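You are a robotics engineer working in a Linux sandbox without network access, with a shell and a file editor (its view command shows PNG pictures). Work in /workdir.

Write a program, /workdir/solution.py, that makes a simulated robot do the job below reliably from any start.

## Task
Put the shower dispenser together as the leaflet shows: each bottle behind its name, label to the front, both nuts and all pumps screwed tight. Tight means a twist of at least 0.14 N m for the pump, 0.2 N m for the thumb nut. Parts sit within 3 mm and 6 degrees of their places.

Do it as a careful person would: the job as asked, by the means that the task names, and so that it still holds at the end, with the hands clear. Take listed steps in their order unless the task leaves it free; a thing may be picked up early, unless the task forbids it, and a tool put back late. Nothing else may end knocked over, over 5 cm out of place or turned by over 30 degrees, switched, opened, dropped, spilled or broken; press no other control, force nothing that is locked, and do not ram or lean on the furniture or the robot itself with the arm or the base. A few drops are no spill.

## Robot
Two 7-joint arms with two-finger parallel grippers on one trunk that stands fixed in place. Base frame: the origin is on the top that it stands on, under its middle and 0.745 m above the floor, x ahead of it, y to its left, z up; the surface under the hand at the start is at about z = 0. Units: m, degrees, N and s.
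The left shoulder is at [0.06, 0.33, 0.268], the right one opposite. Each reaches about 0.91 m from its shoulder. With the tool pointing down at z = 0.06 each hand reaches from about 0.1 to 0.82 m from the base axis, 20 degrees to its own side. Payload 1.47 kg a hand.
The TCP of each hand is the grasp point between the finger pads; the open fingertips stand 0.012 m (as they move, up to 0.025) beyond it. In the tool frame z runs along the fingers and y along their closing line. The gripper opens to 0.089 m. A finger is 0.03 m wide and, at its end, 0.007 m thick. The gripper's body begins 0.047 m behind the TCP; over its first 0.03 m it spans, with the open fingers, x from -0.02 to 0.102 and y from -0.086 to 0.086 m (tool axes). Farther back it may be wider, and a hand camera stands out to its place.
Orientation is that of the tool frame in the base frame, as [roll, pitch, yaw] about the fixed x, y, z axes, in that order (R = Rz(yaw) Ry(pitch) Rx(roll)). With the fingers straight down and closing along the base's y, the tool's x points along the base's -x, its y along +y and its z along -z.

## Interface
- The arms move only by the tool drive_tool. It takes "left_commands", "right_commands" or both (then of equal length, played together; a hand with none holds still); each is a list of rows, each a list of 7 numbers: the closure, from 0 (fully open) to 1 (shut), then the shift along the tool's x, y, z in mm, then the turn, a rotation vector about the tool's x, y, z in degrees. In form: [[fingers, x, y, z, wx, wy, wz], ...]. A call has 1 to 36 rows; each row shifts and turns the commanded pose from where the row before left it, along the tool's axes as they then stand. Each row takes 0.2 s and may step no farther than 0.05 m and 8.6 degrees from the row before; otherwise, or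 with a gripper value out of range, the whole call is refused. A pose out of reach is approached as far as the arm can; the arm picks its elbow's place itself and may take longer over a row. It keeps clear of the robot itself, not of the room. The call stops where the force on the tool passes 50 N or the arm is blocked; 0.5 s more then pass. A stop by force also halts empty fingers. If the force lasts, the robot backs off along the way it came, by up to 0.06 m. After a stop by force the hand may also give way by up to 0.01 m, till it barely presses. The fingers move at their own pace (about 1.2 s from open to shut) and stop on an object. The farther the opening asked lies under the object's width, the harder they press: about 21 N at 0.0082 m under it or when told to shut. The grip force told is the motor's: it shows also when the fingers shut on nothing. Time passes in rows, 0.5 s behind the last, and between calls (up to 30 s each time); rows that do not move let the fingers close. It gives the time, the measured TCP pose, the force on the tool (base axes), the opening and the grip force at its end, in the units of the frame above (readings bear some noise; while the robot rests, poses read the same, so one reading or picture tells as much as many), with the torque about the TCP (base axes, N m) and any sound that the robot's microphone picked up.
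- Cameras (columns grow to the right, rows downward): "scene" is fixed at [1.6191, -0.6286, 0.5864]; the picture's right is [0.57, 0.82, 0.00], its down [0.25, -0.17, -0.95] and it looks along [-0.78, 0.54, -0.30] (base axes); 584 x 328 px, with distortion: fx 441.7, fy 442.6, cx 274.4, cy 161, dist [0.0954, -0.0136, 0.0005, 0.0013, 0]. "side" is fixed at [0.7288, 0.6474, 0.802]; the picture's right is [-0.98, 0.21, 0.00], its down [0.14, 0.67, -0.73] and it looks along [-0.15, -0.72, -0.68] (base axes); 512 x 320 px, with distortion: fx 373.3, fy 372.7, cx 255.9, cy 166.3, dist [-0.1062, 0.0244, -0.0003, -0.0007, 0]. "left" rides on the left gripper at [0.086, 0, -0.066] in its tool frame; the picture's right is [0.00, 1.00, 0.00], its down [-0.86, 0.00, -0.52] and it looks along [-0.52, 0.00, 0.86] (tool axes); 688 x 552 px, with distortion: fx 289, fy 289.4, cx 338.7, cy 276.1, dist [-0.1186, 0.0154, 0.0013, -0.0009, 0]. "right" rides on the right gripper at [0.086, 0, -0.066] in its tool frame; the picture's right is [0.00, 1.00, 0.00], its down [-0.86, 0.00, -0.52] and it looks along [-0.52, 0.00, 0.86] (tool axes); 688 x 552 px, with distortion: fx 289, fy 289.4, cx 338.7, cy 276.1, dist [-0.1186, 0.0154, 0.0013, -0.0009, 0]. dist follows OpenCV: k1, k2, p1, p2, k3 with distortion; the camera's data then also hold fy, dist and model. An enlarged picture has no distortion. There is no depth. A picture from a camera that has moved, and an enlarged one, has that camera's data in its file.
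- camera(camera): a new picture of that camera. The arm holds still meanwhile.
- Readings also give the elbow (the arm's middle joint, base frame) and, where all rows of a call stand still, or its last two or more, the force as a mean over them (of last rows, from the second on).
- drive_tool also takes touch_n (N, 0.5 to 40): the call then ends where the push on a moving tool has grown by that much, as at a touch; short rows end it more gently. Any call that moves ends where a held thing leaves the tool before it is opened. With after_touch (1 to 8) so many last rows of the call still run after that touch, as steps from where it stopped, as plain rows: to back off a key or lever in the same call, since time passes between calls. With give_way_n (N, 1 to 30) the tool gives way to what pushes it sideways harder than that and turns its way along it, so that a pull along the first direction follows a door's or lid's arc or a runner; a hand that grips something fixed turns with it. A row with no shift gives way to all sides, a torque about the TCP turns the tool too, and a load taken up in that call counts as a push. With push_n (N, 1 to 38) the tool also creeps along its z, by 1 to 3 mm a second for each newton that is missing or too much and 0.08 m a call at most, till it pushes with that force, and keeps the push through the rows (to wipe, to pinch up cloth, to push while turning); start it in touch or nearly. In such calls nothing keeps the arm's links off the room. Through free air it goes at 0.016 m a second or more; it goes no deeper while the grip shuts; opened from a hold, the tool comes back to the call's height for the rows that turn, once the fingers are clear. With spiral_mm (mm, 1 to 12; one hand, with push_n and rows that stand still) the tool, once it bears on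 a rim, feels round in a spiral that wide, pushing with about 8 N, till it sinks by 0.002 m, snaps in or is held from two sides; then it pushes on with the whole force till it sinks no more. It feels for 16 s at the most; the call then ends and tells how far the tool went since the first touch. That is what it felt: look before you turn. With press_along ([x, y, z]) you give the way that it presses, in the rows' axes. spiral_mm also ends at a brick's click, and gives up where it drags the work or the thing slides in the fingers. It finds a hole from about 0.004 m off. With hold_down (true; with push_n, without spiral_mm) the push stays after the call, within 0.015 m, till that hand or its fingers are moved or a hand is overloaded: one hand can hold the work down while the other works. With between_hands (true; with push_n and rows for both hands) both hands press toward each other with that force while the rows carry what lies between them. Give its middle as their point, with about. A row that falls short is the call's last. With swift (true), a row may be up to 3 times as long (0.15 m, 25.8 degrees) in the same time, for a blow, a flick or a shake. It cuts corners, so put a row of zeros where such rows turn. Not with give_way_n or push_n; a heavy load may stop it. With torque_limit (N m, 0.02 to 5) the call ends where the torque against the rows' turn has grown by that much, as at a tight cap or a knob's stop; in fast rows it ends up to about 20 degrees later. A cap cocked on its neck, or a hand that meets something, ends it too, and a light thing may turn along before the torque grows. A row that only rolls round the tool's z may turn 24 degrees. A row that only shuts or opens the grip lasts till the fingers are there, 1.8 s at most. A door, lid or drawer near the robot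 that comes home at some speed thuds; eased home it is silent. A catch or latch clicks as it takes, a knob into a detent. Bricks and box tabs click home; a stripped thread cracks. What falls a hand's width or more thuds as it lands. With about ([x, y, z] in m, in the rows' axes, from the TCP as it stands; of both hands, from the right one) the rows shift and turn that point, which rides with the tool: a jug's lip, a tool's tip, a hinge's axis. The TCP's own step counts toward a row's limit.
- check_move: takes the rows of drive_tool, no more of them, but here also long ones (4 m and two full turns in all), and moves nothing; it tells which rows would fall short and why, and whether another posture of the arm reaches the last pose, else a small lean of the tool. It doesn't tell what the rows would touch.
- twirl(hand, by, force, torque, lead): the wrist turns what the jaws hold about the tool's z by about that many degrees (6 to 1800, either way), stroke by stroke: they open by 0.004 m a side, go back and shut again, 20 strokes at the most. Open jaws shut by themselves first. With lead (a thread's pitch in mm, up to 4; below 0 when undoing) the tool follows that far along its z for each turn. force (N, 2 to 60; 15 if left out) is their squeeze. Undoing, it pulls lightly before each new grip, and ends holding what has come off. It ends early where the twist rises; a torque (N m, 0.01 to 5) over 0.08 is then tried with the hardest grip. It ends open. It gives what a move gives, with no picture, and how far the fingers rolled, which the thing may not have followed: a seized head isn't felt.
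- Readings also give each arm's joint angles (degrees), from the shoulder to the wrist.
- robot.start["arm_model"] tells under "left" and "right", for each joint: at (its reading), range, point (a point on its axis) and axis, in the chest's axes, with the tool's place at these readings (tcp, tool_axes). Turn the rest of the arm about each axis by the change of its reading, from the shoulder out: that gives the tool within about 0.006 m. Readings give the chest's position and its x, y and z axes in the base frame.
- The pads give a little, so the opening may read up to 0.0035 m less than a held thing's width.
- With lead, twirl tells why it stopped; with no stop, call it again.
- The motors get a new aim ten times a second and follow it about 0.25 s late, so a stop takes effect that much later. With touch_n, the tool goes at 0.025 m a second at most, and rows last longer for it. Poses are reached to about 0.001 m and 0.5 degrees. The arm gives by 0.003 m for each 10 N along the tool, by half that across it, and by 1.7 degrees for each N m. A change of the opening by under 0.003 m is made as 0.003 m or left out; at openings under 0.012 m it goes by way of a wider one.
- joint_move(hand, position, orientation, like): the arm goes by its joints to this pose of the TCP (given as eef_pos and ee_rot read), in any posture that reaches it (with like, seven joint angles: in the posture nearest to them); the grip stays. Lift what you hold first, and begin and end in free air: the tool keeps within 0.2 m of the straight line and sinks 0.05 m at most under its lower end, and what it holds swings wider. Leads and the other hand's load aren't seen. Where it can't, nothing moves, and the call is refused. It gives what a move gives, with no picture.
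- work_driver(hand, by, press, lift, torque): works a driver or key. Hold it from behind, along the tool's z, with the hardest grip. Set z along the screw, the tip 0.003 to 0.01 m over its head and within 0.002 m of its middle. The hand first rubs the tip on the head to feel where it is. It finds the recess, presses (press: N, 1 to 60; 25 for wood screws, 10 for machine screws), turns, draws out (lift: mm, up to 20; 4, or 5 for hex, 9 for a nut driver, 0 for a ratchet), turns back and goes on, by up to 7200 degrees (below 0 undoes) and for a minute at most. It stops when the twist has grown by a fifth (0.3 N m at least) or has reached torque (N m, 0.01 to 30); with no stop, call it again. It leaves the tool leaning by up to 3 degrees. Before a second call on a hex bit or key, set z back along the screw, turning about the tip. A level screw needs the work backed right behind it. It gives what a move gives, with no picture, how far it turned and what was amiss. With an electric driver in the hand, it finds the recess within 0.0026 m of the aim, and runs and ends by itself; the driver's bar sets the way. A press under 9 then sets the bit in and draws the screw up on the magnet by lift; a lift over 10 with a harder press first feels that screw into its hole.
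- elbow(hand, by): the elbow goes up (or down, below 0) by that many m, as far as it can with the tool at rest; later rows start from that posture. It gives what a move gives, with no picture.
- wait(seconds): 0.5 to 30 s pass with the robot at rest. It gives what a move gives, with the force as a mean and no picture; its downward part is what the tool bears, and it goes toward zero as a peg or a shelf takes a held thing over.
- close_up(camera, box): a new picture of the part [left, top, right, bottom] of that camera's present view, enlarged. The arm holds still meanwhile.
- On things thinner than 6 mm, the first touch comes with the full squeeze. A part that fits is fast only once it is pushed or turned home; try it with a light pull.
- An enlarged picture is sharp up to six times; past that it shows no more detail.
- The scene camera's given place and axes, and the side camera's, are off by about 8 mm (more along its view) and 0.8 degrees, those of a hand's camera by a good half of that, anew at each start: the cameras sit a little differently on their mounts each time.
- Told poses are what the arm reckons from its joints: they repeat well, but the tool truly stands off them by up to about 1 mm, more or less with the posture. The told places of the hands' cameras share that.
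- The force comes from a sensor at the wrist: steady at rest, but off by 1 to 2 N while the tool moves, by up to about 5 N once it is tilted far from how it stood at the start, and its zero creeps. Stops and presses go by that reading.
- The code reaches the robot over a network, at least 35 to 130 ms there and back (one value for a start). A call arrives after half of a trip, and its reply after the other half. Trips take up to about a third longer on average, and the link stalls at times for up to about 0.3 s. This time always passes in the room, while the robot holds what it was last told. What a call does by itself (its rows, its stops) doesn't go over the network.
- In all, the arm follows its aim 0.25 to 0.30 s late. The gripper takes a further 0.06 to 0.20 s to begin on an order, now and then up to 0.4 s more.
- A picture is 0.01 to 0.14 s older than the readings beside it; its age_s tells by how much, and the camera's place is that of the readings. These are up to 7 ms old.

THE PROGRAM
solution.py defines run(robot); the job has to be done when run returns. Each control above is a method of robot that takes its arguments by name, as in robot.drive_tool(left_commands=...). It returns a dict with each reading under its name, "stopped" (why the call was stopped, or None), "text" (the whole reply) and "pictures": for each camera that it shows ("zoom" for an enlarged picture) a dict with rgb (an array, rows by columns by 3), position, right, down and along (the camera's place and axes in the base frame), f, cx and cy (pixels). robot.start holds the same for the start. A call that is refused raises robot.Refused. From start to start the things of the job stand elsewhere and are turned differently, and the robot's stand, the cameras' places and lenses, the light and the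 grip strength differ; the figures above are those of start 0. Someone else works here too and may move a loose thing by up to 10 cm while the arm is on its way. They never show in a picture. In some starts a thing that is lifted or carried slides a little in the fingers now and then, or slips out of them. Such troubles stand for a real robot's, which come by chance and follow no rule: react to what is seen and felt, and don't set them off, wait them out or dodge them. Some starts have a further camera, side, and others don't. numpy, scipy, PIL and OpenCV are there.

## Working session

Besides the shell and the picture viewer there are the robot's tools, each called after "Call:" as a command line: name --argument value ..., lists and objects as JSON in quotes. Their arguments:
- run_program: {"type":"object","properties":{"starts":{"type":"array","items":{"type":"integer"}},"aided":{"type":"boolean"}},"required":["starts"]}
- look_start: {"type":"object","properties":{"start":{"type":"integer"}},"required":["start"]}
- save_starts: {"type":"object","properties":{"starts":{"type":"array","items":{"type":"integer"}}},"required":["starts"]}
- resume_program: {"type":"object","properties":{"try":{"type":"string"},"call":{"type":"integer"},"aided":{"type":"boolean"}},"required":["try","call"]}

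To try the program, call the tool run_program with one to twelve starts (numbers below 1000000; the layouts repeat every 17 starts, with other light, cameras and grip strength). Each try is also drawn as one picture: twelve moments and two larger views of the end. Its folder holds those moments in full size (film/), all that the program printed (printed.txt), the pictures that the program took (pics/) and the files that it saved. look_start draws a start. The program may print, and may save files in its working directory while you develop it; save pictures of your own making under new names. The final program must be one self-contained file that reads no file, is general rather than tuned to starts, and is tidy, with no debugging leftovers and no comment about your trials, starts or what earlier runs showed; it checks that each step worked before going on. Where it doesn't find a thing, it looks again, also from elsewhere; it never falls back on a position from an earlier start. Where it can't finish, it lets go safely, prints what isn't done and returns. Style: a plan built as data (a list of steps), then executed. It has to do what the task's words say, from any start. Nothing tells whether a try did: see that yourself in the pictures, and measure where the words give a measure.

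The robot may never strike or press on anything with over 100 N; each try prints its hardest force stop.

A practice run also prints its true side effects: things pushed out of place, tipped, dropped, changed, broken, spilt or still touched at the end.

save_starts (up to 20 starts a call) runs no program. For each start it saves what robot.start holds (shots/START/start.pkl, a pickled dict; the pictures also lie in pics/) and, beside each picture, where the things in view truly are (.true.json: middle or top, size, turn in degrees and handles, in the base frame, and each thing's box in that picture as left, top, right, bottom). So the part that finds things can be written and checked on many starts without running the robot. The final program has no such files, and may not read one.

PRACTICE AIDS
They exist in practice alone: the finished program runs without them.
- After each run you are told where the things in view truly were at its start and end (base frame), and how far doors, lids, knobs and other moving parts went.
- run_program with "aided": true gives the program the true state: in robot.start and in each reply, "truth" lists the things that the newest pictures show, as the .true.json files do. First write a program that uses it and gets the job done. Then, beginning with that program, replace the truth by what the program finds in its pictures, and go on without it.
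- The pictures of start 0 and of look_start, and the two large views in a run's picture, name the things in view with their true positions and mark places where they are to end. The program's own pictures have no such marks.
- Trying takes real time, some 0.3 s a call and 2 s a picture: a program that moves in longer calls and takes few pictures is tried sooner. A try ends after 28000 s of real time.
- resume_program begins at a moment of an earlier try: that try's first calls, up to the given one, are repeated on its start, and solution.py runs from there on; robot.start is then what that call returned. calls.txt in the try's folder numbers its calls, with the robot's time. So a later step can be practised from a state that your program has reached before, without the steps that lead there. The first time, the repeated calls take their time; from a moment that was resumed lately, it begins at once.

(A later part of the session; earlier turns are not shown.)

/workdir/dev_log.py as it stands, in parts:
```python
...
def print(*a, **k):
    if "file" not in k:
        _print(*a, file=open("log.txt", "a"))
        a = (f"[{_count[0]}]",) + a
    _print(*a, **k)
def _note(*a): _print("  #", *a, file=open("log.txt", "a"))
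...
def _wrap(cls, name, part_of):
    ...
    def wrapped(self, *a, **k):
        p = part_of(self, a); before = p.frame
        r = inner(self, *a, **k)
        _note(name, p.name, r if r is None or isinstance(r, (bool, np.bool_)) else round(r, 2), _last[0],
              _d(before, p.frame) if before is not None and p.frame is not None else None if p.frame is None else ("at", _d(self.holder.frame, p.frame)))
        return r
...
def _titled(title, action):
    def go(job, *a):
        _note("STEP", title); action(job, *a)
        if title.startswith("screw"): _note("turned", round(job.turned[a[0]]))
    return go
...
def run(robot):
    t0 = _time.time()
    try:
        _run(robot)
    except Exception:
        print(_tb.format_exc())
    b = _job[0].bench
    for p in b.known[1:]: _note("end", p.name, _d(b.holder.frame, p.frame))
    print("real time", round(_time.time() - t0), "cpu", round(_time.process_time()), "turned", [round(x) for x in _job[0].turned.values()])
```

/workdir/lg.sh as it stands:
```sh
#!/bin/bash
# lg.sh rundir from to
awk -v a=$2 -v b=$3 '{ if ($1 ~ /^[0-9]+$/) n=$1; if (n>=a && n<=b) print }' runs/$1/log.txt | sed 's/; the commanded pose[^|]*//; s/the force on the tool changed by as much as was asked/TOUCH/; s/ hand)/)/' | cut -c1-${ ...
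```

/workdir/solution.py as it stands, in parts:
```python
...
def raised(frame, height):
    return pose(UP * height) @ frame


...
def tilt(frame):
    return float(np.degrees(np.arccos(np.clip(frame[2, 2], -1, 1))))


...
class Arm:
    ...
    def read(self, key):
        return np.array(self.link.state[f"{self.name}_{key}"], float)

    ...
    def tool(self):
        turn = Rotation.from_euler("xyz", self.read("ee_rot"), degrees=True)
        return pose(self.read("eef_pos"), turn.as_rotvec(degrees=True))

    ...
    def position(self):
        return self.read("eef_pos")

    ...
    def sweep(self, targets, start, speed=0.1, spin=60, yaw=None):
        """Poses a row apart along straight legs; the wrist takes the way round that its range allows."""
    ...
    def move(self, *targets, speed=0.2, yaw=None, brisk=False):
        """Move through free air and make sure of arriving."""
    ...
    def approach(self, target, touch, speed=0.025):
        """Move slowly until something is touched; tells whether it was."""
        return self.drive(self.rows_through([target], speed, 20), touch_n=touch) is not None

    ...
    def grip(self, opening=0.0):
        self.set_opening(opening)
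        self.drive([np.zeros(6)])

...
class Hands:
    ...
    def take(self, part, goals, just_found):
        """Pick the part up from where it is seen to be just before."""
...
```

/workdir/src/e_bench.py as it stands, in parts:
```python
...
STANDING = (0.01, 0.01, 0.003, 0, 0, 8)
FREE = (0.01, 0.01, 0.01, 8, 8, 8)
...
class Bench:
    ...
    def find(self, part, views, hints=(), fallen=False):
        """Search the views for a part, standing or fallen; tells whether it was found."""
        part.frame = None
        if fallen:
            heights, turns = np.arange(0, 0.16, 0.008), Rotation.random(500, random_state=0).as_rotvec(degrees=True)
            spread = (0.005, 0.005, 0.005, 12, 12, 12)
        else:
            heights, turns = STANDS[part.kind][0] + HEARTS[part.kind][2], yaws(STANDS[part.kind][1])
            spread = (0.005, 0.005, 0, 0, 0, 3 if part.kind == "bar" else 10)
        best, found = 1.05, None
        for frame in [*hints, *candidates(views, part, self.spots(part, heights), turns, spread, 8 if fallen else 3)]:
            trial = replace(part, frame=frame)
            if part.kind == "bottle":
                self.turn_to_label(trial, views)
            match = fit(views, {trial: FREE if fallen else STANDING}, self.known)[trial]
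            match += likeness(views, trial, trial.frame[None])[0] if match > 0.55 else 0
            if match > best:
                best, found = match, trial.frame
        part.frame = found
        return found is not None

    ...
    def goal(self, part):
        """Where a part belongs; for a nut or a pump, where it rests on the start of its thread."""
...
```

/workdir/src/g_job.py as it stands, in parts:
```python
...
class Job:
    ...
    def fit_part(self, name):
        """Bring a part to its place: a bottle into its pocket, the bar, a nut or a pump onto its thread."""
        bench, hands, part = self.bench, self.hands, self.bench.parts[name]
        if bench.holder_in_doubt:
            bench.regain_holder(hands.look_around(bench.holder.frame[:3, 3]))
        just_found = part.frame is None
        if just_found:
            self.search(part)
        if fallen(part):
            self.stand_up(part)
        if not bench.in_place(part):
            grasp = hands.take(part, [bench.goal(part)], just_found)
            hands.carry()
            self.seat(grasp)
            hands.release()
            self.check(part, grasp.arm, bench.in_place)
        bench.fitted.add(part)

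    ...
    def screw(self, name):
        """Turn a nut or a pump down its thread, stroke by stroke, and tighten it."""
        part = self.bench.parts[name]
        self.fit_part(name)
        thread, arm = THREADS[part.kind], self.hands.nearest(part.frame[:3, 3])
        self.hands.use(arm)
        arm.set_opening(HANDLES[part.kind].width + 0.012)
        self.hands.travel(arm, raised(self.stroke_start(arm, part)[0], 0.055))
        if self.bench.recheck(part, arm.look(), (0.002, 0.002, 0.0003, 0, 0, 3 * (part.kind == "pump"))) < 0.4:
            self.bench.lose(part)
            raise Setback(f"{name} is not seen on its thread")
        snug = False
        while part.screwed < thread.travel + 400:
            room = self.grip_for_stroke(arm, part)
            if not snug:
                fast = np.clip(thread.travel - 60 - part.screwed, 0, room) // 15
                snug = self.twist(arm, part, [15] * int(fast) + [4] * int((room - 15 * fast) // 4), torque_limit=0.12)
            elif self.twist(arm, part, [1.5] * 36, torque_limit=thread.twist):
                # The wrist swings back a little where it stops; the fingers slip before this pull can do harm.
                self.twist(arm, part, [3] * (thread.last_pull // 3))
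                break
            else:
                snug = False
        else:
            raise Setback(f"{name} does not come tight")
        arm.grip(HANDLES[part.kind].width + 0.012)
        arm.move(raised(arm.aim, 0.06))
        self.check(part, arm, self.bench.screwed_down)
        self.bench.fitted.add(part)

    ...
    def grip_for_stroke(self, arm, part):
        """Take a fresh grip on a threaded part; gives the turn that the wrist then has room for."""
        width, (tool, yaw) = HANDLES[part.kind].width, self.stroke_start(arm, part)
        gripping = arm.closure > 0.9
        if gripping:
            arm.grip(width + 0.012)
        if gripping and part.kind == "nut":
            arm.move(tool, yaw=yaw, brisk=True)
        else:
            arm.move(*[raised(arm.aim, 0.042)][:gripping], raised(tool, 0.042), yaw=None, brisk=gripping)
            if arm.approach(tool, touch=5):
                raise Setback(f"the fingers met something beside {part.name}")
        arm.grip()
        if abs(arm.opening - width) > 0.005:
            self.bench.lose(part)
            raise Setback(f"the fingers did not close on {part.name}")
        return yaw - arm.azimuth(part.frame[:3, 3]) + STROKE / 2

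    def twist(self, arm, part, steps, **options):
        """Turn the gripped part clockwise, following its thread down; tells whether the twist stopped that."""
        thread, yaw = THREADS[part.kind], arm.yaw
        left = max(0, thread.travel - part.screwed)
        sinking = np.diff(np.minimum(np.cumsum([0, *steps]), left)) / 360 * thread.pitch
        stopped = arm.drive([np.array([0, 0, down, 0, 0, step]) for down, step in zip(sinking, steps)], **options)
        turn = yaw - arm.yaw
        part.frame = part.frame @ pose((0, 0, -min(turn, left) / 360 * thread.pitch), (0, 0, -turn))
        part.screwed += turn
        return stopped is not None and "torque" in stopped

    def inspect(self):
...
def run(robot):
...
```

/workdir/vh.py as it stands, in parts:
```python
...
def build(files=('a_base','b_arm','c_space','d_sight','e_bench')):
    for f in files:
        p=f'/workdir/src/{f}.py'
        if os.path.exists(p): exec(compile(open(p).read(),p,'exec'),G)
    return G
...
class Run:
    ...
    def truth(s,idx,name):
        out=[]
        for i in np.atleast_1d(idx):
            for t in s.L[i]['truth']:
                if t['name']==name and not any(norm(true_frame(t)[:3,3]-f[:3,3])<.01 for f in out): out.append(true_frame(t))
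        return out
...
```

```bash
cd /workdir && python3 - <<'EOF'
def sub(path, old, new):
    s=open(path).read(); assert s.count(old)==1, (path, old, s.count(old)); open(path,'w').write(s.replace(old,new))
g='src/g_job.py'
sub(g,'''                fast = np.clip(thread.travel - 60 - part.screwed, 0, room) // 15
                snug = self.twist(arm, part, [15] * int(fast) + [4] * int((room - 15 * fast) // 4), torque_limit=0.12)
''','''                fast = int(np.clip(thread.travel - 60 - part.screwed, 0, room) // 18)
                snug = self.twist(arm, part, [18] * fast + [4] * int((room - 18 * fast) // 4), torque_limit=0.12)
''')
sub(g,'''        gripping = arm.closure > 0.9
        if gripping:
            arm.grip(width + 0.012)
        if gripping and part.kind == "nut":
            arm.move(tool, yaw=yaw, brisk=True)
        else:
            arm.move(*[raised(arm.aim, 0.042)][:gripping], raised(tool, 0.042), yaw=None, brisk=gripping)
            if arm.approach(tool, touch=5):
''','''        hovering = arm.position[2] - tool[2, 3] > 0.02
        if not hovering:
            arm.grip(width + 0.012)
        if part.kind == "nut" and not hovering:
            arm.move(tool, brisk=True)
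        else:
            arm.move(raised(arm.aim, 0 if hovering else 0.042), raised(tool, 0.042), brisk=True)
            if arm.approach(tool, touch=5):
''')
sub(g,'''        return stopped is not None and "torque" in stopped
''','''        return stopped is not None
''')
sub(g,'''            grasp = hands.take(part, [bench.goal(part)], just_found)
''','''            grasp, part.screwed = hands.take(part, [bench.goal(part)], just_found), 0.0
''')
sub('src/e_bench.py','''{trial: FREE if fallen else STANDING}''','''{trial: FREE if fallen or tilt(frame) > 2 else STANDING}''')
d='dev_log.py'
sub(d,'round(job.turned[a[0]])','round(job.bench.parts[a[0]].screwed)')
sub(d,'[round(x) for x in _job[0].turned.values()]','[round(p.screwed) for p in b.parts.values() if p.screwed]')
sub(d,'''        r = inner(self, *a, **k)
        _note(name''','''        try: r = inner(self, *a, **k)
        except Setback: _note(name, p.name, "SETBACK", _last[0]); raise
        _note(name''')
EOF
python3 - <<'EOF'
import sys; sys.path.insert(0,'/workdir')
import subprocess; subprocess.run('/workdir/build.sh')
import solution as S, numpy as np
# zero-length leg in sweep must give no poses
class L: state={'right_eef_pos':[.4,-.2,.3],'right_ee_rot':[180,0,180],'right_joint angles':[0]*6+[21]}
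a=S.Arm(L,'right'); print(len(a.sweep([a.aim,S.raised(a.aim,.05)],a.aim)))
EOF
cd /workdir && ./build.sh dev_log.py
```

```text
1505 solution.py
4
1587 solution.py
```

Call:
run_program --starts '[20,21,22,23,24,25,26,27,28,29,30,31]' --aided true

```text
start 20: the simulator could not run this start; take another

start 21: the program ran to its end; ended at 795 s after 378 calls; force stops 0; side effects: none; picture: runs/025_start21/film.png
truly, at the start (base frame, m): shampoo bottle middle [0.56, -0.288, 0.075], turned 96.0 degrees; shower gel bottle middle [0.47, -0.23, 0.075], turned 82.0 degrees; hand soap bottle middle [0.65, -0.346, 0.075], turned 94.0 degrees; locking bar middle [0.655, -0.03, 0.024], turned 90.0 degrees; pump middle [0.635, 0.247, 0.091], turned -180.0 degrees; pump middle [0.56, 0.247, 0.091], turned -180.0 degrees; pump middle [0.485, 0.247, 0.091], turned -180.0 degrees; thumb nut middle [0.662, 0.148, 0.017], turned -32.0 degrees; thumb nut middle [0.57, 0.16, 0.017], turned 90.0 degrees; shower dispenser leaflet middle [0.223, 0.019, 0.133], turned 86.0 degrees; dispenser holder middle [0.515, -0.03, 0.077], turned 90.0 degrees; beige work board middle [0.56, -0.03, 0.061], turned 90.0 degrees
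truly, at the end (base frame, m): shampoo bottle middle [0.515, -0.1, 0.087], turned 88.0 degrees; shower gel bottle middle [0.515, -0.03, 0.087], turned 88.0 degrees; hand soap bottle middle [0.516, 0.04, 0.087], turned 88.0 degrees; locking bar middle [0.516, -0.029, 0.129], turned 90.0 degrees; pump middle [0.523, 0.039, 0.11], turned 86.0 degrees; pump middle [0.523, -0.03, 0.11], turned 89.0 degrees; pump middle [0.523, -0.1, 0.11], turned 88.0 degrees; thumb nut middle [0.515, -0.152, 0.14], turned -120.0 degrees; thumb nut middle [0.516, 0.092, 0.14], turned 86.0 degrees; shower dispenser leaflet middle [0.223, 0.019, 0.133], turned 86.0 degrees
[378] The dispenser is put together.
[378] real time 2210 cpu 60 turned [2238, 2266, 717, 718, 718]

start 22: the program ran to its end; ended at 824 s after 387 calls; force stops 0; side effects: none; picture: runs/025_start22/film.png
truly, at the start (base frame, m): shampoo bottle middle [0.574, -0.177, 0.075], turned 158.0 degrees; shower gel bottle middle [0.47, -0.13, 0.075], turned 82.0 degrees; hand soap bottle middle [0.658, -0.232, 0.075], turned 104.0 degrees; locking bar middle [0.655, 0.07, 0.024], turned 90.0 degrees; pump middle [0.635, 0.347, 0.091], turned -180.0 degrees; pump middle [0.56, 0.347, 0.091], turned -180.0 degrees; pump middle [0.485, 0.347, 0.091], turned -180.0 degrees; thumb nut middle [0.65, 0.26, 0.017], turned 90.0 degrees; thumb nut middle [0.57, 0.26, 0.017], turned 90.0 degrees; shower dispenser leaflet middle [0.261, 0.136, 0.133], turned 94.0 degrees; dispenser holder middle [0.515, 0.07, 0.077], turned 90.0 degrees; beige work board middle [0.56, 0.07, 0.061], turned 90.0 degrees
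truly, at the end (base frame, m): shampoo bottle middle [0.515, 0.0, 0.087], turned 88.0 degrees; shower gel bottle middle [0.515, 0.07, 0.087], turned 88.0 degrees; hand soap bottle middle [0.515, 0.14, 0.087], turned 88.0 degrees; locking bar middle [0.516, 0.069, 0.129], turned 90.0 degrees; pump middle [0.523, 0.14, 0.11], turned 87.0 degrees; pump middle [0.522, 0.07, 0.11], turned 87.0 degrees; pump middle [0.522, 0.0, 0.11], turned 87.0 degrees; thumb nut middle [0.515, -0.052, 0.14], turned 81.0 degrees; thumb nut middle [0.515, 0.192, 0.14], turned 153.0 degrees; shower dispenser leaflet middle [0.261, 0.136, 0.133], turned 94.0 degrees
[122] screw thumb nut 1 tight: thumb nut 1 is not seen on its thread
[387] The dispenser is put together.
[387] real time 2234 cpu 61 turned [2250, 2253, 718, 715, 717]

start 23: the program ran to its end; ended at 1085 s after 505 calls; force stops 0; side effects: none; picture: runs/025_start23/film.png
truly, at the start (base frame, m): shampoo bottle middle [0.263, -0.175, 0.075], turned 51.0 degrees; shower gel bottle middle [0.221, -0.064, 0.075], turned 56.0 degrees; hand soap bottle middle [0.286, -0.28, 0.075], turned 49.0 degrees; locking bar middle [0.513, -0.06, 0.024], turned 45.0 degrees; pump middle [0.695, 0.15, 0.091], turned 135.0 degrees; pump middle [0.642, 0.203, 0.091], turned 135.0 degrees; pump middle [0.588, 0.256, 0.091], turned 135.0 degrees; thumb nut middle [0.644, 0.093, 0.017], turned 11.0 degrees; thumb nut middle [0.587, 0.134, 0.017], turned 45.0 degrees; shower dispenser leaflet middle [0.269, 0.297, 0.133], turned 67.0 degrees; dispenser holder middle [0.414, 0.039, 0.077], turned 45.0 degrees; beige work board middle [0.445, 0.007, 0.061], turned 45.0 degrees
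truly, at the end (base frame, m): shampoo bottle middle [0.364, -0.01, 0.087], turned 43.0 degrees; shower gel bottle middle [0.414, 0.04, 0.087], turned 43.0 degrees; hand soap bottle middle [0.463, 0.089, 0.087], turned 43.0 degrees; locking bar middle [0.412, 0.039, 0.129], turned 45.0 degrees; pump middle [0.468, 0.084, 0.11], turned 43.0 degrees; pump middle [0.418, 0.034, 0.11], turned 41.0 degrees; pump middle [0.369, -0.015, 0.11], turned 44.0 degrees; thumb nut middle [0.5, 0.126, 0.14], turned -112.0 degrees; thumb nut middle [0.327, -0.047, 0.14], turned 85.0 degrees; shower dispenser leaflet middle [0.269, 0.297, 0.133], turned 67.0 degrees
[54] stand the shampoo bottle behind its name: the right hand did not arrive (stopped in row 4 (right hand): the held thing left the tool; the commanded pose is now the measured one)
[123] NOTE heard: thud | stopped in row 7 (right hand): the held thing left the tool; the commanded pose is now the measured one
[123] lay the locking bar over the necks: the right hand did not arrive (stopped in row 7 (right hand): the held thing left the tool; the commanded pose is now the measured one)
[212] NOTE heard: thud | stopped in row 7 (left hand): the held thing left the tool; the commanded pose is now the measured one
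[212] set thumb nut 2 on its thread: the left hand did not arrive (stopped in row 7 (left hand): the held thing left the tool; the commanded pose is now the measured one)
[464] look the work over: not seen in place: shower gel bottle, thumb nut 2
[472] look the work over: not seen in place: thumb nut 2
[480] look the work over: not seen in place: thumb nut 2
[488] look the work over: not seen in place: thumb nut 2
[496] look the work over: not seen in place: thumb nut 2
[504] look the work over: not seen in place: thumb nut 2
[505] Not done: look the work over; clear the hands
[505] real time 2776 cpu 73 turned [2257, 2263, 717, 720, 717]

start 24: the simulator could not run this start; take another

start 25: the simulator could not run this start; take another

start 26: the simulator could not run this start; take another

start 27: the program ran to its end; ended at 834 s after 379 calls; force stops 0; side effects: none; picture: runs/025_start27/film.png
truly, at the start (base frame, m): shampoo bottle middle [0.517, -0.303, 0.075], turned -30.0 degrees; shower gel bottle middle [0.42, -0.23, 0.075], turned 82.0 degrees; hand soap bottle middle [0.614, -0.325, 0.075], turned -132.0 degrees; locking bar middle [0.605, -0.03, 0.024], turned 90.0 degrees; pump middle [0.585, 0.247, 0.091], turned -180.0 degrees; pump middle [0.51, 0.247, 0.091], turned -180.0 degrees; pump middle [0.435, 0.247, 0.091], turned -180.0 degrees; thumb nut middle [0.597, 0.179, 0.017], turned 99.0 degrees; thumb nut middle [0.538, 0.163, 0.017], turned 162.0 degrees; shower dispenser leaflet middle [0.193, 0.028, 0.133], turned 82.0 degrees; dispenser holder middle [0.465, -0.03, 0.077], turned 90.0 degrees; beige work board middle [0.51, -0.03, 0.061], turned 90.0 degrees
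truly, at the end (base frame, m): shampoo bottle middle [0.465, -0.1, 0.087], turned 88.0 degrees; shower gel bottle middle [0.465, -0.03, 0.087], turned 88.0 degrees; hand soap bottle middle [0.466, 0.04, 0.087], turned 88.0 degrees; locking bar middle [0.465, -0.03, 0.129], turned 90.0 degrees; pump middle [0.473, 0.04, 0.11], turned 90.0 degrees; pump middle [0.473, -0.031, 0.11], turned 89.0 degrees; pump middle [0.473, -0.101, 0.11], turned 89.0 degrees; thumb nut middle [0.466, 0.092, 0.14], turned 111.0 degrees; thumb nut middle [0.465, -0.152, 0.14], turned -98.0 degrees; shower dispenser leaflet middle [0.193, 0.028, 0.133], turned 82.0 degrees
[379] The dispenser is put together.
[379] real time 2343 cpu 61 turned [2256, 2269, 717, 718, 719]

start 28: the program ran to its end; ended at 840 s after 374 calls; force stops 0; side effects: none; picture: runs/025_start28/film.png
truly, at the start (base frame, m): shampoo bottle middle [0.542, -0.249, 0.075], turned 98.0 degrees; shower gel bottle middle [0.47, -0.18, 0.075], turned 82.0 degrees; hand soap bottle middle [0.666, -0.307, 0.075], turned 111.0 degrees; locking bar middle [0.655, 0.02, 0.024], turned 90.0 degrees; pump middle [0.635, 0.297, 0.091], turned -180.0 degrees; pump middle [0.56, 0.297, 0.091], turned -180.0 degrees; pump middle [0.485, 0.297, 0.091], turned -180.0 degrees; thumb nut middle [0.65, 0.21, 0.017], turned 90.0 degrees; thumb nut middle [0.57, 0.21, 0.017], turned 90.0 degrees; shower dispenser leaflet middle [0.259, 0.072, 0.133], turned 99.0 degrees; dispenser holder middle [0.515, 0.02, 0.077], turned 90.0 degrees; beige work board middle [0.56, 0.02, 0.061], turned 90.0 degrees
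truly, at the end (base frame, m): shampoo bottle middle [0.516, -0.05, 0.087], turned 88.0 degrees; shower gel bottle middle [0.516, 0.02, 0.087], turned 88.0 degrees; hand soap bottle middle [0.516, 0.09, 0.087], turned 88.0 degrees; locking bar middle [0.516, 0.019, 0.129], turned 89.0 degrees; pump middle [0.523, 0.09, 0.11], turned 88.0 degrees; pump middle [0.523, 0.02, 0.11], turned 86.0 degrees; pump middle [0.523, -0.05, 0.11], turned 87.0 degrees; thumb nut middle [0.516, -0.102, 0.14], turned 88.0 degrees; thumb nut middle [0.516, 0.142, 0.14], turned 112.0 degrees; shower dispenser leaflet middle [0.259, 0.072, 0.133], turned 99.0 degrees
[374] The dispenser is put together.
[374] real time 2311 cpu 57 turned [2240, 2253, 716, 718, 718]

start 29: the program ran to its end; ended at 864 s after 400 calls; force stops 0; side effects: none; picture: runs/025_start29/film.png
truly, at the start (base frame, m): shampoo bottle middle [0.281, -0.181, 0.075], turned 78.0 degrees; shower gel bottle middle [0.243, -0.052, 0.075], turned 43.0 degrees; hand soap bottle middle [0.286, -0.28, 0.075], turned 49.0 degrees; locking bar middle [0.513, -0.06, 0.024], turned 45.0 degrees; pump middle [0.695, 0.15, 0.091], turned 135.0 degrees; pump middle [0.642, 0.203, 0.091], turned 135.0 degrees; pump middle [0.588, 0.256, 0.091], turned 135.0 degrees; thumb nut middle [0.643, 0.078, 0.017], turned 45.0 degrees; thumb nut middle [0.587, 0.134, 0.017], turned 45.0 degrees; shower dispenser leaflet middle [0.305, 0.327, 0.133], turned 42.0 degrees; dispenser holder middle [0.414, 0.039, 0.077], turned 45.0 degrees; beige work board middle [0.445, 0.007, 0.061], turned 45.0 degrees
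truly, at the end (base frame, m): shampoo bottle middle [0.364, -0.011, 0.087], turned 43.0 degrees; shower gel bottle middle [0.414, 0.039, 0.087], turned 43.0 degrees; hand soap bottle middle [0.464, 0.088, 0.087], turned 43.0 degrees; locking bar middle [0.414, 0.04, 0.129], turned 45.0 degrees; pump middle [0.469, 0.083, 0.11], turned 45.0 degrees; pump middle [0.419, 0.033, 0.11], turned 42.0 degrees; pump middle [0.369, -0.016, 0.11], turned 43.0 degrees; thumb nut middle [0.328, -0.047, 0.14], turned 64.0 degrees; thumb nut middle [0.5, 0.125, 0.14], turned 110.0 degrees; shower dispenser leaflet middle [0.323, 0.321, 0.133], turned 44.0 degrees
[400] The dispenser is put together.
[400] real time 2453 cpu 58 turned [2255, 2259, 716, 716, 718]

start 30: the simulator could not run this start; take another

start 31: the program ran to its end; ended at 831 s after 401 calls; force stops 0; side effects: none; picture: runs/025_start31/film.png
truly, at the start (base frame, m): shampoo bottle middle [0.56, -0.288, 0.075], turned 96.0 degrees; shower gel bottle middle [0.47, -0.23, 0.075], turned 82.0 degrees; hand soap bottle middle [0.65, -0.346, 0.075], turned 94.0 degrees; locking bar middle [0.655, -0.03, 0.024], turned 90.0 degrees; pump middle [0.635, 0.247, 0.091], turned -180.0 degrees; pump middle [0.56, 0.247, 0.091], turned -180.0 degrees; pump middle [0.485, 0.247, 0.091], turned -180.0 degrees; thumb nut middle [0.65, 0.16, 0.017], turned 90.0 degrees; thumb nut middle [0.569, 0.142, 0.017], turned 69.0 degrees; shower dispenser leaflet middle [0.226, 0.042, 0.133], turned 95.0 degrees; dispenser holder middle [0.515, -0.03, 0.077], turned 90.0 degrees; beige work board middle [0.56, -0.03, 0.061], turned 90.0 degrees
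truly, at the end (base frame, m): shampoo bottle middle [0.515, -0.1, 0.087], turned 88.0 degrees; shower gel bottle middle [0.515, -0.03, 0.087], turned 88.0 degrees; hand soap bottle middle [0.515, 0.04, 0.087], turned 88.0 degrees; locking bar middle [0.514, -0.03, 0.129], turned 90.0 degrees; pump middle [0.522, 0.04, 0.11], turned 86.0 degrees; pump middle [0.522, -0.03, 0.11], turned 86.0 degrees; pump middle [0.522, -0.1, 0.11], turned 86.0 degrees; thumb nut middle [0.514, 0.092, 0.14], turned 144.0 degrees; thumb nut middle [0.515, -0.152, 0.14], turned 72.0 degrees; shower dispenser leaflet middle [0.226, 0.042, 0.133], turned 95.0 degrees
[171] set thumb nut 2 on its thread: the fingers did not close on the thumb nut 2
[401] The dispenser is put together.
[401] real time 2265 cpu 62 turned [2249, 2248, 717, 717, 719]
```

```bash
cd /workdir; ls runs | grep 025; ./lg.sh 025_start23 50 66 260; echo ...; ./lg.sh 025_start23 120 140 260; echo ...;  ./lg.sh 025_start23 208 240 260
```

```text
025_start20
025_start21
025_start22
025_start23
025_start24
025_start25
025_start26
025_start27
025_start28
025_start29
025_start30
025_start31
50 camera right take<fit_part
  # recheck shampoo bottle 0.96 {'shampoo bottle': 0.96} [0.4, 0.2, 0.1, 0.0, 0.0, -0.6]
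51 99 r drive 2  [0.2627, -0.1755, 0.1752] [179.9, -0.3, -39.0] F [0.0, 0.1, 0.0] M [-0.02, 0.0, 0.01] op 0.05 0.1 j [12, 24, 18, 60] 
52 102 r drive 9 {'touch_n': 5.0} [0.2627, -0.1756, 0.1401] [179.9, -0.2, -39.0] F [-0.1, 0.0, 0.1] M [0.0, -0.01, 0.0] op 0.05 0.1 j [13, 26, 20, 60] 
53 104 r drive 1  [0.2629, -0.1755, 0.1403] [179.6, 0.0, -39.0] F [0.3, 0.3, 0.2] M [-0.02, 0.0, 0.0] op 0.0232 23.2 j [13, 26, 20, 60] 
54 106 r drive 4  [0.2627, -0.1756, 0.17] [179.8, -0.1, -39.0] F [-0.1, -0.1, 0.0] M [0.01, -0.01, 0.0] op 0.0 11.8 j [12, 24, 19, 60] stopped in row 4 (right): the held thing left the tool
stand the shampoo bottle behind its name: the right hand did not arrive (stopped in row 4 (right): the held thing left the tool
55 108 r drive 1  [0.2626, -0.1757, 0.1699] [179.8, -0.1, -39.0] F [-0.1, -0.1, -0.1] M [0.01, -0.02, -0.01] op 0.0141 0.1 j [12, 24, 19, 60] 
56 110 r drive 5  [0.2627, -0.1758, 0.2304] [179.9, -0.1, -39.0] F [-0.1, 0.1, 0.2] M [-0.02, -0.02, 0.0] op 0.0141 0.0 j [12, 21, 16, 60] 
  # STEP stand the shampoo bottle behind its name
57 112 r drive 8 {'swift': 1.0} [0.254, -0.2443, 0.3202] [-179.9, -0.1, -111.2] F [-0.1, 0.2, -0.1] M [-0.03, -0.02, -0.01] op 0.0887 0.0 j [-14, 20, 17, 110] 
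58 camera right look_around<search
59 116 r drive 9 {'swift': 1.0} [0.3326, -0.1846, 0.3196] [180.0, 0.1, -16.9] F [0.0, 0.2, 0.2] M [-0.02, -0.01, 0.0] op 0.0887 0.1 j [11, 12, 7, 38] 
60 camera right look_around<search
61 119 r drive 10 {'swift': 1.0} [0.2724, -0.1065, 0.3198] [-179.8, 0.2, 91.4] F [-0.2, 0.2, 0.0] M [-0.02, -0.03, 0.0] op 0.0887 0.2 j [41, 4, 2, -47] 
62 camera right look_around<search
63 122 r drive 9 {'swift': 1.0} [0.1937, -0.1665, 0.3202] [180.0, 0.2, -174.0] F [0.1, 0.1, 0.0] M [0.0, 0.01, 0.0] op 0.0887 0.1 j [68, -10, -8, -124] 
64 camera right look_around<search
  # find shampoo bottle True {'shampoo bottle': 0.89} ('at', [45.4, -258.4, -0.1, 0.0, -0.0, 6.9])
65 128 r drive 16 {'swift': 1.0} [0.2621, -0.1754, 0.2147] [-180.0, 0.4, -38.3] F [0.1, 0.2, -0.1] M [-0.03, 0.01, -0.01] op 0.05 0.0 j [0, 30, 25, 51] 
66 129 r drive 4  [0.2623, -0.1756, 0.2705] [-179.9, 0.4, -38.2] F [-0.1, 0.2, -0.1] M [-0.02, -0.02, 0.0] op 0.05 0.1 j [-1, 26, 21, 52] 
...
120 254 r drive 8 {'touch_n': 5.0} [0.5119, -0.0612, 0.0395] [-179.9, 0.3, 44.8] F [-0.2, 0.3, -0.1] M [-0.05, -0.02, 0.0] op 0.0623 0.1 j [29, 1, -1, -13] 
121 256 r drive 1  [0.5117, -0.0611, 0.0398] [-179.9, 0.2, 44.8] F [0.1, 0.1, 0.0] M [0.0, -0.08, -0.01] op 0.0441 24.0 j [29, 1, -1, -13] 
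122 258 r drive 4  [0.5116, -0.0609, 0.07] [-179.9, 0.2, 44.8] F [-0.2, 0.2, -1.7] M [-0.03, -0.04, 0.0] op 0.0441 23.9 j [29, 2, -1, -13] 
NOTE heard: thud | stopped in row 7 (right): the held thing left the tool
123 260 r drive 13  [0.4964, -0.0458, 0.1904] [-180.0, 0.0, 44.8] F [-0.4, 0.9, 0.0] M [-0.11, -0.06, 0.0] op 0.0279 1.0 j [30, 3, -1, -11] heard: thud | stopped in row 7 (right): the held thing left the tool
lay the locking bar over the necks: the right hand did not arrive (stopped in row 7 (right): the held thing left the tool
124 262 r drive 1  [0.4966, -0.0454, 0.1904] [180.0, 0.0, 44.7] F [-0.2, 0.2, 0.1] M [-0.02, -0.05, 0.01] op 0.0424 0.0 j [30, 3, -1, -11] 
125 264 r drive 5  [0.4963, -0.0457, 0.2508] [180.0, 0.0, 44.7] F [-0.1, 0.2, 0.0] M [-0.02, -0.02, 0.0] op 0.0424 0.1 j [30, 4, -1, -11] 
  # STEP lay the locking bar over the necks
126 267 r drive 11 {'swift': 1.0} [0.4288, -0.0313, 0.32] [179.9, 0.1, 174.2] F [-0.1, 0.2, 0.0] M [-0.02, -0.02, -0.01] op 0.0887 0.1 j [28, 11, 0, -135] 
127 camera right look_around<search
128 270 r drive 9 {'swift': 1.0} [0.5119, 0.0233, 0.3195] [179.9, 0.1, 83.2] F [-0.1, -0.1, 0.0] M [0.02, -0.03, 0.0] op 0.0887 0.1 j [33, 7, -2, -44] 
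129 camera right look_around<search
130 274 r drive 9 {'swift': 1.0} [0.5658, -0.0596, 0.3199] [-180.0, 0.1, -17.0] F [-0.3, 0.3, -0.1] M [-0.03, -0.06, -0.01] op 0.0887 0.0 j [36, -11, 4, 43] 
131 camera right look_around<search
132 277 r drive 9 {'swift': 1.0} [0.4826, -0.1135, 0.3201] [-180.0, 0.2, -107.8] F [0.0, 0.2, 0.0] M [-0.02, -0.02, 0.0] op 0.0887 0.0 j [42, -15, 0, 135] 
133 camera right look_around<search
  # find locking bar True {'locking bar': 0.6} ('at', [138.8, 0.9, 12.1, 0.0, 0.0, -179.6])
134 281 r drive 12 {'swift': 1.0} [0.5116, -0.0593, 0.1151] [-179.9, -0.2, 45.3] F [-0.2, 0.1, 0.0] M [0.0, -0.04, -0.01] op 0.0619 0.0 j [36, -6, 3, -16] 
135 camera right take<fit_part
  # recheck locking bar 0.99 {'locking bar': 0.99} [-0.7, -0.7, 0.4, 0.0, -0.0, -0.0]
136 283 r drive 2  [0.5123, -0.0587, 0.0759] [-179.9, -0.2, 45.3] F [-0.3, 0.2, -0.2] M [-0.01, -0.06, 0.0] op 0.0619 0.1 j [36, -5, 3, -17] 
137 286 r drive 9 {'touch_n': 5.0} [0.5123, -0.0587, 0.0402] [-179.9, -0.1, 45.2] F [-0.4, 0.0, -0.1] M [0.0, -0.06, 0.0] op 0.0619 0.0 j [36, -5, 4, -17] 
138 288 r drive 1  [0.5126, -0.0589, 0.0405] [-180.0, 0.2, 45.3] F [0.1, 0.0, -0.2] M [0.04, -0.08, -0.01] op 0.0441 23.9 j [36, -5, 4, -17] 
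139 290 r drive 4  [0.5126, -0.0582, 0.0706] [-180.0, 0.3, 45.3] F [-0.4, 0.3, -1.7] M [-0.03, -0.07, -0.01] op 0.0441 23.7 j [36, -5, 3, -16] 
140 293 r drive 13  [0.4125, 0.0394, 0.1895] [-180.0, 0.3, 44.8] F [0.0, 0.1, -1.6] M [0.0, -0.02, 0.0] op 0.0441 22.9 j [45, 2, 0, 2] 
...
208 468 l drive 4  [0.6432, 0.0844, 0.0732] [179.9, 9.9, -96.1] F [-0.1, -0.4, 0.5] M [0.04, 0.01, 0.04] op 0.042 0.1 j [14, 17, -24, -58] 
209 471 l drive 9 {'touch_n': 5.0} [0.6439, 0.0906, 0.0384] [179.9, 9.9, -96.1] F [0.1, -0.5, 0.3] M [0.07, 0.03, 0.04] op 0.042 0.1 j [14, 16, -25, -57] 
210 472 l drive 1  [0.6438, 0.0904, 0.0388] [179.9, 9.9, -96.1] F [0.3, -0.4, 0.6] M [0.07, 0.03, 0.04] op 0.026 23.4 j [14, 16, -25, -57] 
211 474 l drive 4  [0.6434, 0.0908, 0.0688] [179.9, 9.9, -96.1] F [0.1, -0.1, -0.4] M [0.01, 0.02, 0.03] op 0.026 23.3 j [13, 17, -24, -58] 
NOTE heard: thud | stopped in row 7 (left): the held thing left the tool
212 477 l drive 14  [0.5968, 0.1019, 0.1514] [179.9, 9.9, -72.5] F [0.1, -0.3, 0.3] M [0.04, 0.04, 0.04] op 0.0 18.7 j [14, 16, -16, -39] heard: thud | stopped in row 7 (left): the held thing left the tool
set thumb nut 2 on its thread: the left hand did not arrive (stopped in row 7 (left): the held thing left the tool
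213 478 l drive 1  [0.5968, 0.1018, 0.1511] [179.8, 9.9, -72.7] F [0.2, -0.2, 0.2] M [0.02, 0.03, 0.04] op 0.0141 0.1 j [14, 16, -16, -39] 
214 480 l drive 5  [0.5993, 0.0919, 0.2113] [179.9, 9.9, -72.7] F [0.0, -0.4, 0.4] M [0.04, 0.01, 0.02] op 0.0141 0.1 j [15, 16, -15, -40] 
  # STEP set thumb nut 2 on its thread
215 483 l drive 9 {'swift': 1.0} [0.5311, 0.0783, 0.3199] [-179.9, 0.1, -163.1] F [0.2, -0.2, 0.4] M [0.02, 0.05, 0.0] op 0.0887 0.2 j [1, 31, -6, -131] 
216 484 l joint 0  [0.5309, 0.078, 0.3202] [-179.8, 0.0, -163.2] F [0.1, -0.2, 0.1] M [0.03, 0.02, 0.02] op 0.0887 0.0 j [27, 2, 0, -135] 
217 camera left look_around<search
218 487 l drive 9 {'swift': 1.0} [0.6228, 0.0407, 0.3196] [-179.9, 0.1, -72.3] F [-0.1, -0.2, 0.4] M [0.03, 0.0, 0.01] op 0.0887 0.2 j [31, -8, 4, -47] 
219 camera left look_around<search
220 490 l drive 9 {'swift': 1.0} [0.6605, 0.1322, 0.3197] [180.0, -0.2, 26.9] F [0.1, -0.4, 0.3] M [0.07, 0.02, 0.01] op 0.0887 0.2 j [31, -26, 16, 38] 
221 492 l joint 0  [0.6605, 0.1325, 0.3194] [180.0, -0.1, 26.7] F [0.2, -0.4, 0.3] M [0.06, 0.03, 0.02] op 0.0887 0.0 j [19, -1, 0, 45] 
222 camera left look_around<search
223 495 l drive 9 {'swift': 1.0} [0.5692, 0.169, 0.3198] [179.8, 0.2, 117.9] F [0.3, -0.3, 0.2] M [0.06, 0.06, 0.02] op 0.0887 0.0 j [29, -13, 2, 134] 
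224 camera left look_around<search
  # find thumb nut 2 True {'thumb nut 2': 0.43} ('at', [141.2, 218.0, -2.9, 0.0, -0.0, 38.4])
225 497 l drive 5 {'swift': 1.0} [0.6385, 0.1579, 0.3197] [179.9, 0.0, 118.3] F [0.0, -0.1, 0.6] M [0.03, 0.0, -0.01] op 0.0887 0.1 j [25, -13, 6, 132] 
226 camera left look_around<search
227 500 l drive 9 {'swift': 1.0} [0.6646, 0.1425, 0.32] [-180.0, 0.0, 27.8] F [0.0, -0.1, 0.4] M [0.02, 0.01, 0.01] op 0.0887 0.0 j [17, 1, -1, 45] 
228 camera left look_around<search
229 503 l drive 9 {'swift': 1.0} [0.6326, 0.0596, 0.3202] [-179.9, 0.1, -70.1] F [0.4, -0.2, 0.6] M [0.02, 0.05, 0.0] op 0.0887 0.0 j [17, 17, -10, -40] 
230 camera left look_around<search
231 506 l drive 9 {'swift': 1.0} [0.6031, 0.0662, 0.3199] [-180.0, 0.1, -160.7] F [0.5, -0.1, 0.3] M [0.02, 0.09, 0.02] op 0.0887 0.1 j [6, 32, -16, -127] 
232 508 l joint 0  [0.6031, 0.0666, 0.32] [-179.9, 0.0, -160.5] F [0.1, -0.1, 0.4] M [0.03, 0.03, 0.0] op 0.0887 0.0 j [23, 5, -2, -133] 
233 camera left look_around<search
  # find thumb nut 2 True {'thumb nut 2': 0.33} [-0.1, 0.2, 0.1, 0.0, -0.0, 2.8]
234 511 l drive 7 {'swift': 1.0} [0.6504, 0.0682, 0.1084] [-179.9, 20.0, -124.0] F [0.1, -0.2, 0.3] M [0.04, 0.03, 0.03] op 0.0416 0.0 j [34, -6, -19, -84] 
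235 camera left take<fit_part
  # recheck thumb nut 2 0.79 {'thumb nut 2': 0.79} [-0.8, -1.6, -0.1, -0.0, 0.0, 0.8]
236 513 l drive 2  [0.657, 0.0777, 0.0703] [-179.9, 20.1, -123.1] F [0.2, -0.2, 0.3] M [0.02, 0.06, 0.03] op 0.0416 0.1 j [33, -6, -20, -83] 
237 515 l drive 8 {'touch_n': 5.0} [0.6636, 0.0888, 0.0371] [-179.9, 20.1, -123.1] F [0.2, -0.3, 0.5] M [0.05, 0.06, 0.05] op 0.0416 0.0 j [33, -8, -18, -83] 
238 517 l drive 1  [0.6634, 0.0883, 0.0381] [-179.9, 20.1, -123.1] F [-0.1, -0.1, 1.9] M [0.01, 0.05, 0.06] op 0.0256 23.8 j [33, -8, -18, -83] 
239 518 l drive 4  [0.6636, 0.0879, 0.0672] [-179.9, 20.1, -123.1] F [0.2, -0.3, -0.4] M [0.06, 0.03, 0.04] op 0.0256 23.8 j [33, -8, -18, -84] 
240 523 l drive 17  [0.5042, 0.1233, 0.2004] [-179.8, 20.3, -25.2] F [0.3, -0.3, -0.1] M [0.0, 0.03, 0.06] op 0.0256 24.1 j [41, -20, 6, -5] 
```

```bash
cd /workdir && cat vh.py; python3 - <<'EOF'
import json
for l in open('/workdir/runs/025_start29/truth.jsonl'):
    d=json.loads(l)
    t=[x for x in d['truth'] if 'leaflet' in x['name']]
    if t: print(d['call'],d['cam'],t[0]['centre'][:2],t[0]['yaw'],end=' | ')
EOF
```

```text
"""offline harness: loads sources, rebuilds Views from saved runs"""
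import re,json,glob,os,sys,types,numpy as np,cv2,dd
import pickle
G={}
def build(files=('a_base','b_arm','c_space','d_sight','e_bench')):
    for f in files:
        p=f'/workdir/src/{f}.py'
        if os.path.exists(p): exec(compile(open(p).read(),p,'exec'),G)
    return G
sys.modules['vhG']=types.ModuleType('vhG'); G=sys.modules['vhG'].__dict__
build(); globals().update({k:v for k,v in G.items() if not k.startswith('__')})
RUNS=['016_start1','016_start6','017_start1','017_start2','017_start3','017_start4','017_start5','017_start15']+['019_start%d'%i for i in (7,8,9,10,11,12,13,14,16,17,18,19)]
class FArm:
    def __init__(s,name): s.name=name; s.lens=G['Lens'](); s.tool=None; s.opening=.0888
def true_frame(t):
    c=np.array(t["centre"],float); yaw=t["yaw"]-90; z=t["foot_top_z"][0]
    if t["name"]=="pump": return upright((c[0],c[1],t["foot_top_z"][1]-PUMP_TOP),yaw)@pose((-0.0077,0,0))
    return upright((c[0],c[1],z),yaw)
def readings(run):
    out={};last={}
    for l in open(f'/workdir/runs/{run}/log.txt'):
        m=re.match(r'(\d+) \d+ ([lr]) \w+ \d+ .*?(\[[^\]]*\]) (\[[^\]]*\]) F .* op ([-\d.e]+)',l)
        if m: last[m[2]]=(eval(m[3]),eval(m[4]),float(m[5]))
        m=re.match(r'(\d+) camera ([lr])',l)
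        if m: out[int(m[1])]=last.get(m[2])
    return out
class Run:
    def __init__(s,run):
        s.name=run; s.L=[d for d in dd.load(run) if d['cam'] in('left','right')]; s.rd=readings(run); s.arms={n:FArm(n) for n in('left','right')}; s._v={}
    def view(s,i):
        if i not in s._v:
            d=s.L[i]; a=s.arms[d['cam']]; p,r,o=s.rd[d['call']]
            a.tool=pose(p,Rotation.from_euler('xyz',r,degrees=True).as_rotvec(degrees=True)); a.opening=o
            pic=dd.pic(d['file']); v=G['View'](pic,a); v.raw=pic['rgb']; v.tool=a.tool; v.d=d; s._v[i]=v
        return s._v[i]
    def start_views(s):
        out=[]
        for n in('left','right'):
            pic=dd.pic(f'/workdir/runs/{s.name}/pics/000_{n}.png'); a=s.arms[n]
            T=np.eye(4); T[:3,:3]=np.array([pic['right'],pic['down'],pic['along']]).T; T[:3,3]=pic['position']
            a.tool=T@inverse(CAMT); a.opening=.0888; v=G['View'](pic,a); v.raw=pic['rgb']; out.append(v)
        return out
    def tagged(s,t): return [i for i,d in enumerate(s.L) if d['tag'].startswith(t)]
    def truth(s,idx,name):
        out=[]
        for i in np.atleast_1d(idx):
            for t in s.L[i]['truth']:
                if t['name']==name and not any(norm(true_frame(t)[:3,3]-f[:3,3])<.01 for f in out): out.append(true_frame(t))
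        return out
CAMT=np.eye(4); _a=np.radians(31.1); CAMT[:3,:3]=np.array([[0,1,0],[-np.cos(_a),0,-np.sin(_a)],[-np.sin(_a),0,np.cos(_a)]]).T; CAMT[:3,3]=(.086,0,-.066)
def err(f,t):
    d=inverse(t)@f; return np.r_[d[:3,3]*1000,turn_of(d)]
def draw(view,parts,scene=(),scale=2,box=None,reach=3):
    im=cv2.resize(view.raw[:,:,::-1],None,fx=scale,fy=scale,interpolation=cv2.INTER_CUBIC)
    allp=[]
    for p in parts:
        e=G['Edges'](view,p,scene,reach)
        for px,n,m,w in zip(e.pixels,e.normals,e.miss,e.weight):
            q=(px+.5)*scale-.5; cv2.circle(im,tuple(int(x) for x in np.round(q*8)),8,(0,255,255),-1,cv2.LINE_AA,3)
            if w>.3:
                q=(px+n*m+.5)*scale-.5; cv2.circle(im,tuple(int(x) for x in np.round(q*8)),6,(0,0,255),-1,cv2.LINE_AA,3)
        allp+=list(e.pixels)
    if box and len(allp):
        c=np.clip(np.mean(allp,0)*scale,box//2,np.array(im.shape[1::-1])-box//2).astype(int); im=im[c[1]-box//2:c[1]+box//2,c[0]-box//2:c[0]+box//2]
    return im
np.set_printoptions(precision=1,suppress=True,linewidth=200)
def calib(R):
    idx=R.tagged('survey'); V=[R.view(i) for i in idx]
    Ht=R.truth(idx,'dispenser holder')[0]; Bt=R.truth(idx,'locking bar')[0]
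    H=Part('h','holder','black',Ht@pose((.003,-.002,0),(0,0,1))); B=Part('b','bar','steel',Bt)
    for n,a in R.arms.items():
        P=apply(Ht,block((.06,-.12,0),(.1,.12,0.0001))); c=np.vstack([sample(v.rgb,v.pixels(P))[in_sight(v,P,[])] for v in V if v.lens is a.lens]); a.lens.board=np.median(c,0)
    L={a.lens:(.005,)*3+(.5,)*3 for a in R.arms.values()}
    s=fit(V,{H:(.02,.02,.001,0,0,5),**L},[H],(10,6,4))
    for v in V: v.renew()
    s=fit(V,{H:(.02,.02,.001,0,0,5),B:(.02,.02,.001,0,0,5),**L},[H,B],(5,3,2,2))
    return idx,V,H,B,Ht,Bt,L,s
COL={'shampoo bottle':('bottle','orange'),'shower gel bottle':('bottle','green'),'hand soap bottle':('bottle','blue'),'thumb nut':('nut','brass'),'pump':('pump','black'),'locking bar':('bar','steel')}
4 right [0.305, 0.327] 42.0 | 6 right [0.305, 0.327] 42.0 | 8 right [0.305, 0.327] 42.0 | 10 right [0.305, 0.327] 42.0 | 15 left [0.323, 0.321] 44.0 | 17 left [0.323, 0.321] 44.0 | 19 left [0.323, 0.321] 44.0 | 21 left [0.323, 0.321] 44.0 | 23 left [0.323, 0.321] 44.0 | 25 left [0.323, 0.321] 44.0 | 28 left [0.323, 0.321] 44.0 | 30 left [0.323, 0.321] 44.0 | 34 right [0.323, 0.321] 44.0 | 36 right [0.323, 0.321] 44.0 | 38 right [0.323, 0.321] 44.0 | 41 right [0.323, 0.321] 44.0 | 43 right [0.323, 0.321] 44.0 | 45 right [0.323, 0.321] 44.0 | 47 right [0.323, 0.321] 44.0 | 49 right [0.323, 0.321] 44.0 | 54 right [0.323, 0.321] 44.0 | 60 right [0.323, 0.321] 44.0 | 66 right [0.323, 0.321] 44.0 | 70 left [0.323, 0.321] 44.0 | 76 left [0.323, 0.321] 44.0 | 81 left [0.323, 0.321] 44.0 | 84 right [0.323, 0.321] 44.0 | 90 right [0.323, 0.321] 44.0 | 95 right [0.323, 0.321] 44.0 | 100 right [0.323, 0.321] 44.0 | 106 right [0.323, 0.321] 44.0 | 111 right [0.323, 0.321] 44.0 | 115 left [0.323, 0.321] 44.0 | 121 left [0.323, 0.321] 44.0 | 126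 left [0.323, 0.321] 44.0 | 128 left [0.323, 0.321] 44.0 | 172 left [0.323, 0.321] 44.0 | 175 left [0.323, 0.321] 44.0 | 181 left [0.323, 0.321] 44.0 | 186 left [0.323, 0.321] 44.0 | 188 left [0.323, 0.321] 44.0 | 228 left [0.323, 0.321] 44.0 | 230 left [0.323, 0.321] 44.0 | 236 left [0.323, 0.321] 44.0 | 240 left [0.323, 0.321] 44.0 | 245 left [0.323, 0.321] 44.0 | 247 left [0.323, 0.321] 44.0 | 280 left [0.323, 0.321] 44.0 | 282 left [0.323, 0.321] 44.0 | 288 left [0.323, 0.321] 44.0 | 292 left [0.323, 0.321] 44.0 | 300 left [0.323, 0.321] 44.0 | 305 left [0.323, 0.321] 44.0 | 338 left [0.323, 0.321] 44.0 | 340 left [0.323, 0.321] 44.0 | 346 left [0.323, 0.321] 44.0 | 350 left [0.323, 0.321] 44.0 | 355 left [0.323, 0.321] 44.0 | 357 left [0.323, 0.321] 44.0 | 390 left [0.323, 0.321] 44.0 | 392 left [0.323, 0.321] 44.0 | 395 left [0.323, 0.321] 44.0 | 397 left [0.323, 0.321] 44.0 | 399 left [0.323, 0.321] 44.0 | 
```

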